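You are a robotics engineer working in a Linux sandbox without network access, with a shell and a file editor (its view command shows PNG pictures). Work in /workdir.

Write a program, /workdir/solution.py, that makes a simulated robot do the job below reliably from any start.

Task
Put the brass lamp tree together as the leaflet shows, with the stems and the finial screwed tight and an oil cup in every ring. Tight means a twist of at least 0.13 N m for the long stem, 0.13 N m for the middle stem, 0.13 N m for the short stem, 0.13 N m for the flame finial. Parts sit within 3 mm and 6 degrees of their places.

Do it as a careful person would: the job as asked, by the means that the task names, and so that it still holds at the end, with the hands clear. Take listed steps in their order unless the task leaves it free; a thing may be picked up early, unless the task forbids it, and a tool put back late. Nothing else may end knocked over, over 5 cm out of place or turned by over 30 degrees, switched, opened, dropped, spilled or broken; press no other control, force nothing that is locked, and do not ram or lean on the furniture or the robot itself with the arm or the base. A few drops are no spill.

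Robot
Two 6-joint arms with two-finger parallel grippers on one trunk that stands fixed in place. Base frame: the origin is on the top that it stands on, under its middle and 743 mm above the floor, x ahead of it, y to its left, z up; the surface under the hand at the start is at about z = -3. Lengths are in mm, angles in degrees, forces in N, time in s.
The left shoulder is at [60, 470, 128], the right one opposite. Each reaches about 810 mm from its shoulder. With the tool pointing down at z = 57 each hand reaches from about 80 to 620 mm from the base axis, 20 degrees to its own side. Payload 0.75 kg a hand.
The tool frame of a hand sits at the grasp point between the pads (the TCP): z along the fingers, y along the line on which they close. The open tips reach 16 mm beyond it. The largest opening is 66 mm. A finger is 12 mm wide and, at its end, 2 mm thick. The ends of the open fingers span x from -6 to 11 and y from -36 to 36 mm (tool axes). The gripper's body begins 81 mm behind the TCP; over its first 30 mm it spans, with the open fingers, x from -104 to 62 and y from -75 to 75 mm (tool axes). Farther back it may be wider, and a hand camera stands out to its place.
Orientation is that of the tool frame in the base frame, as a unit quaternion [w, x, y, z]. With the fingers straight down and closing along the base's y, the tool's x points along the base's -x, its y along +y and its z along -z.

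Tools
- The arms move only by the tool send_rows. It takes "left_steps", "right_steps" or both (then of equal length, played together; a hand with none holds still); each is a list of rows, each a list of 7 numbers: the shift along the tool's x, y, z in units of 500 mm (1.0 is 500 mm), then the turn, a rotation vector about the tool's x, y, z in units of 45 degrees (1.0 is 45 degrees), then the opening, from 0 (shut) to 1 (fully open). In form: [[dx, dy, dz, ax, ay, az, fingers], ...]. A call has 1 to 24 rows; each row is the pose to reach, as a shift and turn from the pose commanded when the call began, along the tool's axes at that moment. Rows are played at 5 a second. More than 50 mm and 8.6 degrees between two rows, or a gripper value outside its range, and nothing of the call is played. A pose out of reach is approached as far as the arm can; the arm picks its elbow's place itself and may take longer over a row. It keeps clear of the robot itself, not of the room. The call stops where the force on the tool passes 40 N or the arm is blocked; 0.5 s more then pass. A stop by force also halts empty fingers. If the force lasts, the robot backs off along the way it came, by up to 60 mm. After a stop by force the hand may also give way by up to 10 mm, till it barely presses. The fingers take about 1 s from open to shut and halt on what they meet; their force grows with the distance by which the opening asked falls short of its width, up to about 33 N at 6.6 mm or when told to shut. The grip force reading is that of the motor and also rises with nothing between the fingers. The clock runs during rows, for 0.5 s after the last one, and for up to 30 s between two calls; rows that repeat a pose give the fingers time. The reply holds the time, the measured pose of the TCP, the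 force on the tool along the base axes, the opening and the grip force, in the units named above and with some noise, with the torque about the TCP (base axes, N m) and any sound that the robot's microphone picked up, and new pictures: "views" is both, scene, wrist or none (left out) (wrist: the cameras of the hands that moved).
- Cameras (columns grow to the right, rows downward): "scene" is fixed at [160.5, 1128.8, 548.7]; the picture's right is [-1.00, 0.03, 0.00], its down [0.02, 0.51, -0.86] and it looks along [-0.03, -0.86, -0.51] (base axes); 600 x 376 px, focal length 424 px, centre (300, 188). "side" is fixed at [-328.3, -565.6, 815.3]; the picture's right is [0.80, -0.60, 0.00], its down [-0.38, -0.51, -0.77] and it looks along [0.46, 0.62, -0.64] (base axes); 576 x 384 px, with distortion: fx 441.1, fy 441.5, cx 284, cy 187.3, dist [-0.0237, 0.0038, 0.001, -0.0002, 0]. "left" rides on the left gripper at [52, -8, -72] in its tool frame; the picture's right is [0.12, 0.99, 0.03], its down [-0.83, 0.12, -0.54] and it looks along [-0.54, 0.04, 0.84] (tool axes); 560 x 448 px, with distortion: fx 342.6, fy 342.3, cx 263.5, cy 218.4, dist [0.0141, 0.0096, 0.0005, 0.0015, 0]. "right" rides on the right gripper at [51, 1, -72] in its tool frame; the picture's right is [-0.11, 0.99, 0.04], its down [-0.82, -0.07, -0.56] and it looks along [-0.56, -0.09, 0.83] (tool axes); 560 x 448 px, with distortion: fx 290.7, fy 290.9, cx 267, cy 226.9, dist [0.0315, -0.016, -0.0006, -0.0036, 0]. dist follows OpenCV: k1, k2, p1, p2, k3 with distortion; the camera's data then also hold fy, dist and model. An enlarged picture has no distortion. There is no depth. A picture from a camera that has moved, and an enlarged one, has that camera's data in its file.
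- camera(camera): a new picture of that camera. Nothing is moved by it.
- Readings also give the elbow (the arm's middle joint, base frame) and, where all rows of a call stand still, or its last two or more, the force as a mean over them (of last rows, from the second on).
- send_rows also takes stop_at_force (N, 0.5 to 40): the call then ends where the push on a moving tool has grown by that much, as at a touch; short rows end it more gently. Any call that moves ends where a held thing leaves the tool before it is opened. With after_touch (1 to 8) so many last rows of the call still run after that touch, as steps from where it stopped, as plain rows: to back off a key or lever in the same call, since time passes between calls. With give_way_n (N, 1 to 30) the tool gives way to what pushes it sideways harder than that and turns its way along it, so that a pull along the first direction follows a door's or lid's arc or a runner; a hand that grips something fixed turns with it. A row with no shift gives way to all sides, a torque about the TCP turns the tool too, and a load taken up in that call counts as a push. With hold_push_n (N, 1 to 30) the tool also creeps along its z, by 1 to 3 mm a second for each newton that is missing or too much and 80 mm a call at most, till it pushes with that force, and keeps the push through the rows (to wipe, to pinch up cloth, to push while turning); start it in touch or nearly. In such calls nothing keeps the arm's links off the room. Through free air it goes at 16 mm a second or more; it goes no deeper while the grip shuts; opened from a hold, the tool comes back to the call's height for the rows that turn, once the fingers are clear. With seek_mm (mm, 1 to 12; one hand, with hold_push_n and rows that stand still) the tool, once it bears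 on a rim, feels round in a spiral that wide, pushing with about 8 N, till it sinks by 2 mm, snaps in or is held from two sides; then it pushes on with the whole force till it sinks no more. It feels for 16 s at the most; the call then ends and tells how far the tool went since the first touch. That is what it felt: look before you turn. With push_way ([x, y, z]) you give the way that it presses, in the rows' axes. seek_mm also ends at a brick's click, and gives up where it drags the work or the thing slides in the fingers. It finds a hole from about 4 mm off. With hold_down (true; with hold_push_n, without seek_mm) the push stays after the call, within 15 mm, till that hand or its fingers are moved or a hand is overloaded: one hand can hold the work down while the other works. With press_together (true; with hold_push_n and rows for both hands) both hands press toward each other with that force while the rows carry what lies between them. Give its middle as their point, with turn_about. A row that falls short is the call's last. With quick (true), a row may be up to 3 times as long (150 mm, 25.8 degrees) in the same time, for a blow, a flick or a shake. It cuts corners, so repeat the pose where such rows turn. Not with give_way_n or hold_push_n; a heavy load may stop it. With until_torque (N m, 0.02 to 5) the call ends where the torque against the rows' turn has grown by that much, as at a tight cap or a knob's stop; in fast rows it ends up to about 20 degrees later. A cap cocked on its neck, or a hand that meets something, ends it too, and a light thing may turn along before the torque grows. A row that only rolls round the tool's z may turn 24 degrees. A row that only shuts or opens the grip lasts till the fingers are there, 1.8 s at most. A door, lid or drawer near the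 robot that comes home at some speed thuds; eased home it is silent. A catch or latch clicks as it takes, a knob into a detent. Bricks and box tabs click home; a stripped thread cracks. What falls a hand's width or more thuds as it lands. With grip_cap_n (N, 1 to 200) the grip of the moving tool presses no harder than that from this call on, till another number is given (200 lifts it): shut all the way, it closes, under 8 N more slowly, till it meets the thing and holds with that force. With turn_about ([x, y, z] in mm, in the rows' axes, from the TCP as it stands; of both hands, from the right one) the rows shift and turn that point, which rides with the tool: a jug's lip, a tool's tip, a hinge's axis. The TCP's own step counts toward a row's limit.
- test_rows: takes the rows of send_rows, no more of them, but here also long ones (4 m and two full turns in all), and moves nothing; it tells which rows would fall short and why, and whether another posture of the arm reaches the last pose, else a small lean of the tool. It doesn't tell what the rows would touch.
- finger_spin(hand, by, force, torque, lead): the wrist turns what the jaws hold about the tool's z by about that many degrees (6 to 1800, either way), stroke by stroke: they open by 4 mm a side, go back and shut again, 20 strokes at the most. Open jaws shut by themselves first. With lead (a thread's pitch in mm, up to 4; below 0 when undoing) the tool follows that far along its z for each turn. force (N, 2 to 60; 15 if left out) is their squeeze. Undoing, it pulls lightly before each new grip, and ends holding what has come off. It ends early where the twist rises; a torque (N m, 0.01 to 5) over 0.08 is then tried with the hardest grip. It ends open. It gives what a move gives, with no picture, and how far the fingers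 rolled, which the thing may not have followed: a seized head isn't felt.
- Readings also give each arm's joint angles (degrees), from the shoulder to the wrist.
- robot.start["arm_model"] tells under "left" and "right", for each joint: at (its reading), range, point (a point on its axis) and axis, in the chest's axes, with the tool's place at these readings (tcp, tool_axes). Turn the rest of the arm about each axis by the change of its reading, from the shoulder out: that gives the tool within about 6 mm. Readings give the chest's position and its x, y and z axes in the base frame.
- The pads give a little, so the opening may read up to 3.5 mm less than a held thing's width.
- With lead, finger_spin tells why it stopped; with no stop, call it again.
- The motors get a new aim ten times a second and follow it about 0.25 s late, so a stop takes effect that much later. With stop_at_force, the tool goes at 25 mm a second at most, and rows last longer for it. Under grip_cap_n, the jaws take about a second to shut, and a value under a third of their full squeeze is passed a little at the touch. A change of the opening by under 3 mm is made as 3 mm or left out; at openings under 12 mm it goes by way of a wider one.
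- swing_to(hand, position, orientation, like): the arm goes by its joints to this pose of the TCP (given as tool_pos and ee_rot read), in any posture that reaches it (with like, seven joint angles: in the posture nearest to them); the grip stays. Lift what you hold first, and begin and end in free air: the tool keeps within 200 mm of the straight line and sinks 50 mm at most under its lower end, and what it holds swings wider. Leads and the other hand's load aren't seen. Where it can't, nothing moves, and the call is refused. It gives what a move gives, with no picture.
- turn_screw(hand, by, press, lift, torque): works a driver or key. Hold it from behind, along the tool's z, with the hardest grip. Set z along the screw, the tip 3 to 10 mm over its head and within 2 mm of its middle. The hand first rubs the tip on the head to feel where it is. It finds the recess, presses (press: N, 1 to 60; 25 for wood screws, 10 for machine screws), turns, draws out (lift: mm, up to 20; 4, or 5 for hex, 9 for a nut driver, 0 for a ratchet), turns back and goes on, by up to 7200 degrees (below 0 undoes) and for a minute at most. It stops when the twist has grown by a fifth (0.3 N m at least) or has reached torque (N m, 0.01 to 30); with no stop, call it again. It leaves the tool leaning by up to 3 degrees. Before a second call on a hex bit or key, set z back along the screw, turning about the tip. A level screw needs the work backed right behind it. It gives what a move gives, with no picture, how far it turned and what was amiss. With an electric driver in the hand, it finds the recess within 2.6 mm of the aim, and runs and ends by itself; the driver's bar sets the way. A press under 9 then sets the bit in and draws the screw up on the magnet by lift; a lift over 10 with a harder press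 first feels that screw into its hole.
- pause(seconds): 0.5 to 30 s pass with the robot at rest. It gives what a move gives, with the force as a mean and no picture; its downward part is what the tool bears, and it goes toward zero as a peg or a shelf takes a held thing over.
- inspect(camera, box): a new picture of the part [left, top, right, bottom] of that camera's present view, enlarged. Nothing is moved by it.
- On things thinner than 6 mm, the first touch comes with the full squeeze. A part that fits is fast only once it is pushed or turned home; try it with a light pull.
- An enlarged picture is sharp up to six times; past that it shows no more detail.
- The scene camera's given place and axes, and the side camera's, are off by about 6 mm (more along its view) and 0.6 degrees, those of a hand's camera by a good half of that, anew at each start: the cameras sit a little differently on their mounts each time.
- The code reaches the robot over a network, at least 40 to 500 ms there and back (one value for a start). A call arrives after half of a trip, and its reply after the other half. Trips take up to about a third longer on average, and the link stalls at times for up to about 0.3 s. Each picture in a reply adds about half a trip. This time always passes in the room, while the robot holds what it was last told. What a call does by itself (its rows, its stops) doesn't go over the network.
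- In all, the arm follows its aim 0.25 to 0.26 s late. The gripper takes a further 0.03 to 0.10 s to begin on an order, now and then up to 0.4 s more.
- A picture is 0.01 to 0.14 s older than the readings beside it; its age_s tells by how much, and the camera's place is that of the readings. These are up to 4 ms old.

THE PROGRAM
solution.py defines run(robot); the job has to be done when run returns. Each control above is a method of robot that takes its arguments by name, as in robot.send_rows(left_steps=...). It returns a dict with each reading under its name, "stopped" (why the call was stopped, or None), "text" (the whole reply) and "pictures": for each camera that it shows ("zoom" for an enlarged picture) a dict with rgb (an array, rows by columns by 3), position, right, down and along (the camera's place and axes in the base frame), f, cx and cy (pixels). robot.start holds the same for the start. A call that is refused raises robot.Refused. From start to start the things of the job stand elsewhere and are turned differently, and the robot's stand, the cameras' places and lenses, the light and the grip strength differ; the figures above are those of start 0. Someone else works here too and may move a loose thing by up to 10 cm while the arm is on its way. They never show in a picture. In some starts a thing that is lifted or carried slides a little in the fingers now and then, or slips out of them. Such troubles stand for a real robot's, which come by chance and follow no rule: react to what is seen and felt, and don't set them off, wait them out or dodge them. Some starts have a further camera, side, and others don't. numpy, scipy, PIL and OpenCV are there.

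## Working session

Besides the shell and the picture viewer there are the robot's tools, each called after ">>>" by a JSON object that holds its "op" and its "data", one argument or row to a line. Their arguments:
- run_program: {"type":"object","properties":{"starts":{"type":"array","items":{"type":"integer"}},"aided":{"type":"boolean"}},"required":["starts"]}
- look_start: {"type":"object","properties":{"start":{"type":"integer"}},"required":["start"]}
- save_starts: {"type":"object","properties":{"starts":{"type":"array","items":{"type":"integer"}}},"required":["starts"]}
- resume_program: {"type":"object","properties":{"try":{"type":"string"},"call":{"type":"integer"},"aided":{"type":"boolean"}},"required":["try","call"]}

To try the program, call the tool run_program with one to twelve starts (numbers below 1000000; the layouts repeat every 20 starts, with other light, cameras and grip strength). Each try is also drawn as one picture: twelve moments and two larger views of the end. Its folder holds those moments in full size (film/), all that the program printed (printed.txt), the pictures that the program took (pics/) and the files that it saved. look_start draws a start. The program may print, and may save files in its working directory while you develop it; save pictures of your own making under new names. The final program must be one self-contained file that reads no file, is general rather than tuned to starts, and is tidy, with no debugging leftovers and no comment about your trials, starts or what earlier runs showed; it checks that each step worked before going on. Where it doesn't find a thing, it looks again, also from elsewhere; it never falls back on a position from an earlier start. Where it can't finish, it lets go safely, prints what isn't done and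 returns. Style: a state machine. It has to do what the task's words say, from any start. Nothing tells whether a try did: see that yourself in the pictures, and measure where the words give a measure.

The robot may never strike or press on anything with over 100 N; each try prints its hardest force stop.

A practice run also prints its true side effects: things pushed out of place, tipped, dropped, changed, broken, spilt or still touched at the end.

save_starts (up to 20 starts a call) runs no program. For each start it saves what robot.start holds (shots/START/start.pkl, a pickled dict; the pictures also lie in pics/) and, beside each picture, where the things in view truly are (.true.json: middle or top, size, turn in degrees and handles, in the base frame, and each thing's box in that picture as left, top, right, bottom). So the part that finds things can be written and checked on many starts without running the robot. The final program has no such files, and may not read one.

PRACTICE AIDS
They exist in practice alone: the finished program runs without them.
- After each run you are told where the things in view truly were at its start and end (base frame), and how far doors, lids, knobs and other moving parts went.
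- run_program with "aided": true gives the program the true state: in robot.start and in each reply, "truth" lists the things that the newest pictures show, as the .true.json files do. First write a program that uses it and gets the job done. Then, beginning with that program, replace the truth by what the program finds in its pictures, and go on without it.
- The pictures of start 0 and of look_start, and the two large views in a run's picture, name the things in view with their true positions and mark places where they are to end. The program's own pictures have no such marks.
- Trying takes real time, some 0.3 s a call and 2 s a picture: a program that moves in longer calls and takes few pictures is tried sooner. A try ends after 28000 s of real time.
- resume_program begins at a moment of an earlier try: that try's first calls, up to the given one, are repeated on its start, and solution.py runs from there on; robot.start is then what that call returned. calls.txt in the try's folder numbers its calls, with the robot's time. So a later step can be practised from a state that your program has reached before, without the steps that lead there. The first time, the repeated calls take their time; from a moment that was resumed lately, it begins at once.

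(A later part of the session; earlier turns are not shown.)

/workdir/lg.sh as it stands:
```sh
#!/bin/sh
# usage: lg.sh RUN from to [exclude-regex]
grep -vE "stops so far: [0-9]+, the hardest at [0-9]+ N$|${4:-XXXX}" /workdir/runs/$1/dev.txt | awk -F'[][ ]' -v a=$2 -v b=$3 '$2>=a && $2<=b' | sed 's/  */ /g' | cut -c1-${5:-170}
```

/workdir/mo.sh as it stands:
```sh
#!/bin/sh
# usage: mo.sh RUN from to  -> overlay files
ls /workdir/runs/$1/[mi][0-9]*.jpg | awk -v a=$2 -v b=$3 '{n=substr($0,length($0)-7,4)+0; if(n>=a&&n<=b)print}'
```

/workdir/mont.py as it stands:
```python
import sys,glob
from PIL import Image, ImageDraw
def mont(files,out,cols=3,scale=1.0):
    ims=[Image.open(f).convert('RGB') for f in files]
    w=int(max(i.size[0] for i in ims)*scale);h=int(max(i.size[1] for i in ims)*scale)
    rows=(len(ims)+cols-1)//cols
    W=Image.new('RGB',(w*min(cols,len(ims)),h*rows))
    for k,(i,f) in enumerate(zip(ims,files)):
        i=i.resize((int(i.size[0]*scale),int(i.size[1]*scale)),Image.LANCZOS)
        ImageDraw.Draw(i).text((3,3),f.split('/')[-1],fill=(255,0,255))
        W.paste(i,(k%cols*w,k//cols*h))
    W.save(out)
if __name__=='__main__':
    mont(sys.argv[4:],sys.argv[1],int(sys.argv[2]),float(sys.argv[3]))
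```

```bash
cd /workdir && ./lg.sh 023_start1 140 216 "move" 150 | head -40
```

```text
[140 t180] PRESS drip dish rise 41.3 [ 0.3 -0. 42.6] -> [-0. -0.3 31.4] F [-3.0, 4.0, -0.3]
[144 t188] STATE check
[145 t188] match left drip dish 0.89 at [236.8 65.1 27.2] off [-0.1 0.1 0.7 -0.1 -0.2 0. ]
[145 t188] CHECKPOINT ON 2 drip dish
[146 t193] PICK right collar 0 [ 248.5 -295.8 69.5] cost 13.80 leans 10 10 to [236.8 65.1 41.4] FINAL
[148 t196] match right collar 0.91 at [ 248.5 -295.8 -6.4] off [ 0.4 0.9 -0.7 -0.1 -0.2 0. ]
[155 t207] match right collar 0.99 at [ 246.7 -295.6 35.7] off [ 0.6 -0.1 -0.2 0.1 0.2 -0. ]
[155 t207] in hand [ 3.6 -0.3 11.7] axis [ -9.9 -0.1 -56.4] w 33.80
[157 t210] match right collar 0.95 at [236.8 65.7 84.3] off [ 0.1 -0.3 0.1 -0. -0. 0. ]
[157 t210] in hand [ 3.6 -0.3 11.8] axis [ -9.8 -0. -56.5] w 33.80
[158 t210] match right drip dish 0.94 at [236.8 65.1 27.2] off [ 1.7 3.1 -0.7 -0.2 0.4 0. ]
[161 t217] PRESS collar rise 27.4 [-0.3 0.3 26.2] -> [ 0.1 0.4 19.7] F [-1.2, 0.0, 3.4]
[165 t224] STATE check
[166 t224] match right collar 0.76 at [238.4 68.2 40.8] off [ 0.1 -0.4 0. -0.5 -0.6 0. ]
[166 t224] CHECKPOINT ON 3 collar
[168 t232] PICK left long stem 93.70 [409.6 -52.1 75. ] cost 63.57 leans 34 64 to [ 80. 160. -6.7] 
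[170 t237] match left long stem 0.83 at [409.6 -52.1 11.5] off [ 0.8 -1.1 0.6 0.1 -0. 0.1]
[176 t246] match left long stem 0.92 at [407.8 -51.5 47.8] off [-0.3 -0.3 -0.5 0.5 -0.1 0.2]
[176 t246] in hand [ 3.8 -0.4 11. ] axis [-51.1 1.3 -25.9] w 31.60
[179 t257] match left long stem 0.95 at [ 83.4 155.9 34.7] off [ 0.6 -0.4 -0.2 -0.1 -1.1 0. ]
[179 t257] in hand [ 3.7 -0.4 11.1] axis [-51.5 1.3 -25.1] w 31.60
[185 t266] match left long stem 0.91 at [ 78.8 159.7 -6.7] off [ 0.4 -0.4 -1. 0.2 -0.7 0. ]
[185 t266] PICK left long stem 0 [ 79. 159.1 -160.1] cost 5.45 leans 0 0 to [238.4 68.2 55. ] FINAL
[187 t270] match left long stem 0.89 at [ 79. 159.1 -7.1] off [ 0.3 0. -1.3 -0.1 0.2 0. ]
[192 t278] match left long stem 0.92 at [ 79.5 162.4 32.7] off [ 0.4 0.2 0.2 -0.4 0.2 0. ]
[192 t278] in hand [ 0.8 -0.1 35.4] axis [ -0.6 -0.5 -57.3] w 27.90
[196 t291] match left long stem 0.89 at [238.2 68.4 85.4] off [-0.2 -1. -0.1 -0.2 0.1 0. ]
[196 t291] in hand [ 0.8 -0.1 35.4] axis [ -0.5 -0.5 -57.3] w 27.90
[197 t291] match left collar 1.00 at [238.4 68.2 40.8] off [-1.3 -1.8 -2.8 2.9 -0.3 0. ]
[202 t300] PRESS long stem rise 13.3 [ 0.2 -0.2 14.3] -> [-0.7 -0.4 8.8] F [-4.3, 9.1, 5.1]
[204 t302] match left long stem 0.92 at [235.9 67.2 78. ] off [ 0.2 -0.9 0.1 -0.6 -0.5 -0. ]
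[204 t302] in hand [ 0.9 -0.4 35.5] axis [ -1. 0.1 -57.3] w 27.90
[205 t302] match left collar 0.98 at [237. 65.9 38.6] off [-0.1 -0.1 0.8 -0.8 -0.6 0. ]
[215 t318] PRESS long stem rise 13.3 [-1.5 0.9 12.2] -> [-0.5 -0.4 8.1] F [-4.4, 11.3, 0.9]
```

```bash
cd /workdir && ./lg.sh 023_start0 325 360 "XXX" 150 | head -40; python3 mont.py pics/m1.png 3 0.6 $(./mo.sh 023_start0 325 350)
```

```text
[326 t548] move l 4 [240.8 143.5 181. ] err [-1.2 0.1 2. ] dq [-0.16 -0.41 0.13 0.03 -0.07 0.76] F [-0.7, 0.6, -6.2] w 43.20
[327 t550] STATE check
[328 t550] match left long stem 0.86 at [240.3 144.4 61.5] off [ 0.2 -1. 1.1 0. 0.3 -0. ]
[328 t550] CHECKPOINT ON 4 long stem
[328 t550] PICK left large cross 0 [277.5 473. -21. ] cost 7.37 leans 0 0 to [240.3 144.4 128.4] FINAL
[329 t554] move l 1 [276.1 476.2 65.6] err [-0.5 -0.6 -1.3] dq [-0.07 -0.11 0.38 -0.1 -0.52 -0.26] F [7.5, -1.3, 0.6] w 66.00
[330 t554] match left large cross 0.89 at [277.5 473. -1.8] off [ 0.3 -0.1 0.4 0.1 -0.1 0.1]
[331 t557] move l 3 [276.2 476.2 31.8] err [-0.6 0.3 1.4] dq [-0.02 -0.18 -0.17 0.14 0.6 0.16] F [1.4, -1.7, 3.6] w 45.00
[332 t560] move l 2 [276.2 476.2 15.8] err [ 0.3 -0.2 -0.1] dq [ 0.08 0.08 -0.05 -0.2 -0.03 -0.19] F [2.0, -2.2, 2.7] w 45.00
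[334 t564] move l 3 [276.5 476. 60. ] err [-3.7 0.3 -3.5] dq [ 0.08 0.1 0.73 0.04 -0.35 0.49] F [-1.7, -0.3, -10.1] w 29.10
[335 t564] match left large cross 0.80 at [273.8 473.3 39.9] off [ 1. -1.3 1.3 -1.6 -0.7 -0.1]
[335 t564] in hand [ 4.4 -0.5 8.8] axis [ -1.5 0.4 -57.3] w 29.10
[337 t574] move l 2 [239.7 140.2 185.8] err [ 3.6 1.1 -0.6] dq [ 0.42 0.4 -0.39 0.26 0.37 0.31] F [-5.1, 10.2, -7.3] w 29.10
[338 t574] match left large cross 0.78 at [243.9 145.6 169.8] off [ 0. 0.3 1.1 -0.1 0.8 -0.1]
[338 t574] in hand [ 4.9 -0.5 7.8] axis [ -1.3 1.2 -57.3] w 29.10
[339 t574] match left long stem 0.94 at [240.3 144.4 61.5] off [-0.2 -1.3 0.8 -0. 0.3 0. ]
[340 t577] move l 2 [239.4 138.4 167.6] err [ 0.5 -2. 1.1] dq [-0.18 0.32 -0.62 0.22 0.29 -0.54] F [1.6, -1.4, 1.1] w 29.10
[341 t579] move l 1 [239.4 138.2 168.7] err [ 0.3 -0. -0. ] dq [ 0.02 -0. 0. 0.04 -0.05 0.12] F [0.1, -1.6, -3.0] w 29.10
[342 t582] move l 1 [239.8 137.9 157.4] err [-0. -0.8 10.9] dq [-0.04 -1.36 -0.37 -0.04 0.04 -0.11] F [-3.0, 3.4, 11.3] w 29.10
[342 t582] PRESS large cross rise 24.3 [ 0.3 -0. 25.4] -> [ 0.3 -1.1 25. ] F [-3.0, 3.4, 11.3]
[343 t584] move l 2 [239.4 138.4 182.6] err [-0.4 1.2 -2.5] dq [ 0.09 0. 0.48 -0.1 -0.22 0.24] F [-1.9, 0.9, -10.5] w 29.10
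[344 t584] match left large cross 0.77 at [239.7 144.3 165.7] off [ 0.1 0.5 1.6 0.1 -0.2 0.1]
[344 t584] in hand [ 5.4 -0.7 6.3] axis [ -1.7 1.1 -57.3] w 29.10
[345 t584] match left long stem 0.83 at [240.2 143. 62.1] off [ 0.3 0.2 0.6 0.3 -0.1 0. ]
[346 t588] move l 1 [239.7 138. 166.7] err [ 0.1 -0.8 2.7] dq [-0.09 -0.05 -0.46 0.08 0.35 0.06] F [-0.3, -1.8, 0.6] w 29.10
[347 t589] move l 1 [239.7 138. 166.7] err [ 0.4 -1. 1.7] dq [-0.08 -0.1 -0.2 0.12 -0.07 -0.38] F [2.2, -7.7, 7.9] w 29.10
[348 t591] move l 1 [239.7 138. 166.7] err [ 0.3 -0.8 1.7] dq [ 0.04 -0.16 -0.11 -0.11 -0.15 -0.05] F [-0.5, -2.6, 4.1] w 29.10
[349 t593] move l 1 [239.7 138. 166.7] err [ 0. -0.7 1.7] dq [ 0.03 -0.16 -0.12 -0.14 -0.05 0.45] F [2.4, -5.2, 9.3] w 29.10
[350 t594] move l 1 [239.7 138. 166.7] err [-0.1 -0.4 1.6] dq [-0.04 -0.25 0.01 0. -0.16 -0.16] F [2.6, -2.8, 10.7] w 29.10
[351 t596] move l 1 [239.7 138. 166.7] err [-0.2 -0.2 1.5] dq [-0.09 -0.13 -0.12 0.08 0.1 -0.12] F [-3.7, 3.5, 6.2] w 29.10
[352 t598] move l 1 [239.7 138. 166.7] err [-0.2 -0.3 1.5] dq [ 0.05 -0.09 -0.17 -0.18 0.16 0.48] F [-0.9, -2.9, 13.8] w 29.10
[353 t601] move l 1 [239.7 137.5 156.5] err [-0.3 -0.5 9.1] dq [-0.07 -1.05 -0.42 -0.01 0.3 0.08] F [-3.9, 5.5, 16.9] w 29.10
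[353 t601] PRESS large cross rise 24.3 [-0.2 -0.3 25.7] -> [-0.4 -0.9 23.3] F [-3.9, 5.5, 16.9]
[354 t604] move l 2 [239.7 138. 181.7] err [ -1. 3.8 -10.9] dq [ 0.03 0.74 1.14 0.23 -0.16 -0.34] F [-0.2, -1.4, -7.9] w 29.10
[355 t604] match left large cross 0.49 at [239.3 147.4 158. ] off [-0.1 -3.6 -3.7 6. -1.9 4.1]
[355 t604] PRINT Trouble: the large cross has slipped
[355 t604] STATE recover
[356 t608] move l 3 [-40.7 194.8 51.1] err [ 3.2 -2.4 1.1] dq [ 0.53 -0.1 -0.12 0.4 -0.06 -0.1 ] F [-0.4, -2.3, -0.2] w 29.10
[357 t608] match left large cross 0.31 at [-36.8 197.5 39.2] off [ 0.5 3.2 1.3 0. -1.9 -1.2]
[357 t608] PRINT Trouble: the large cross has slipped
```

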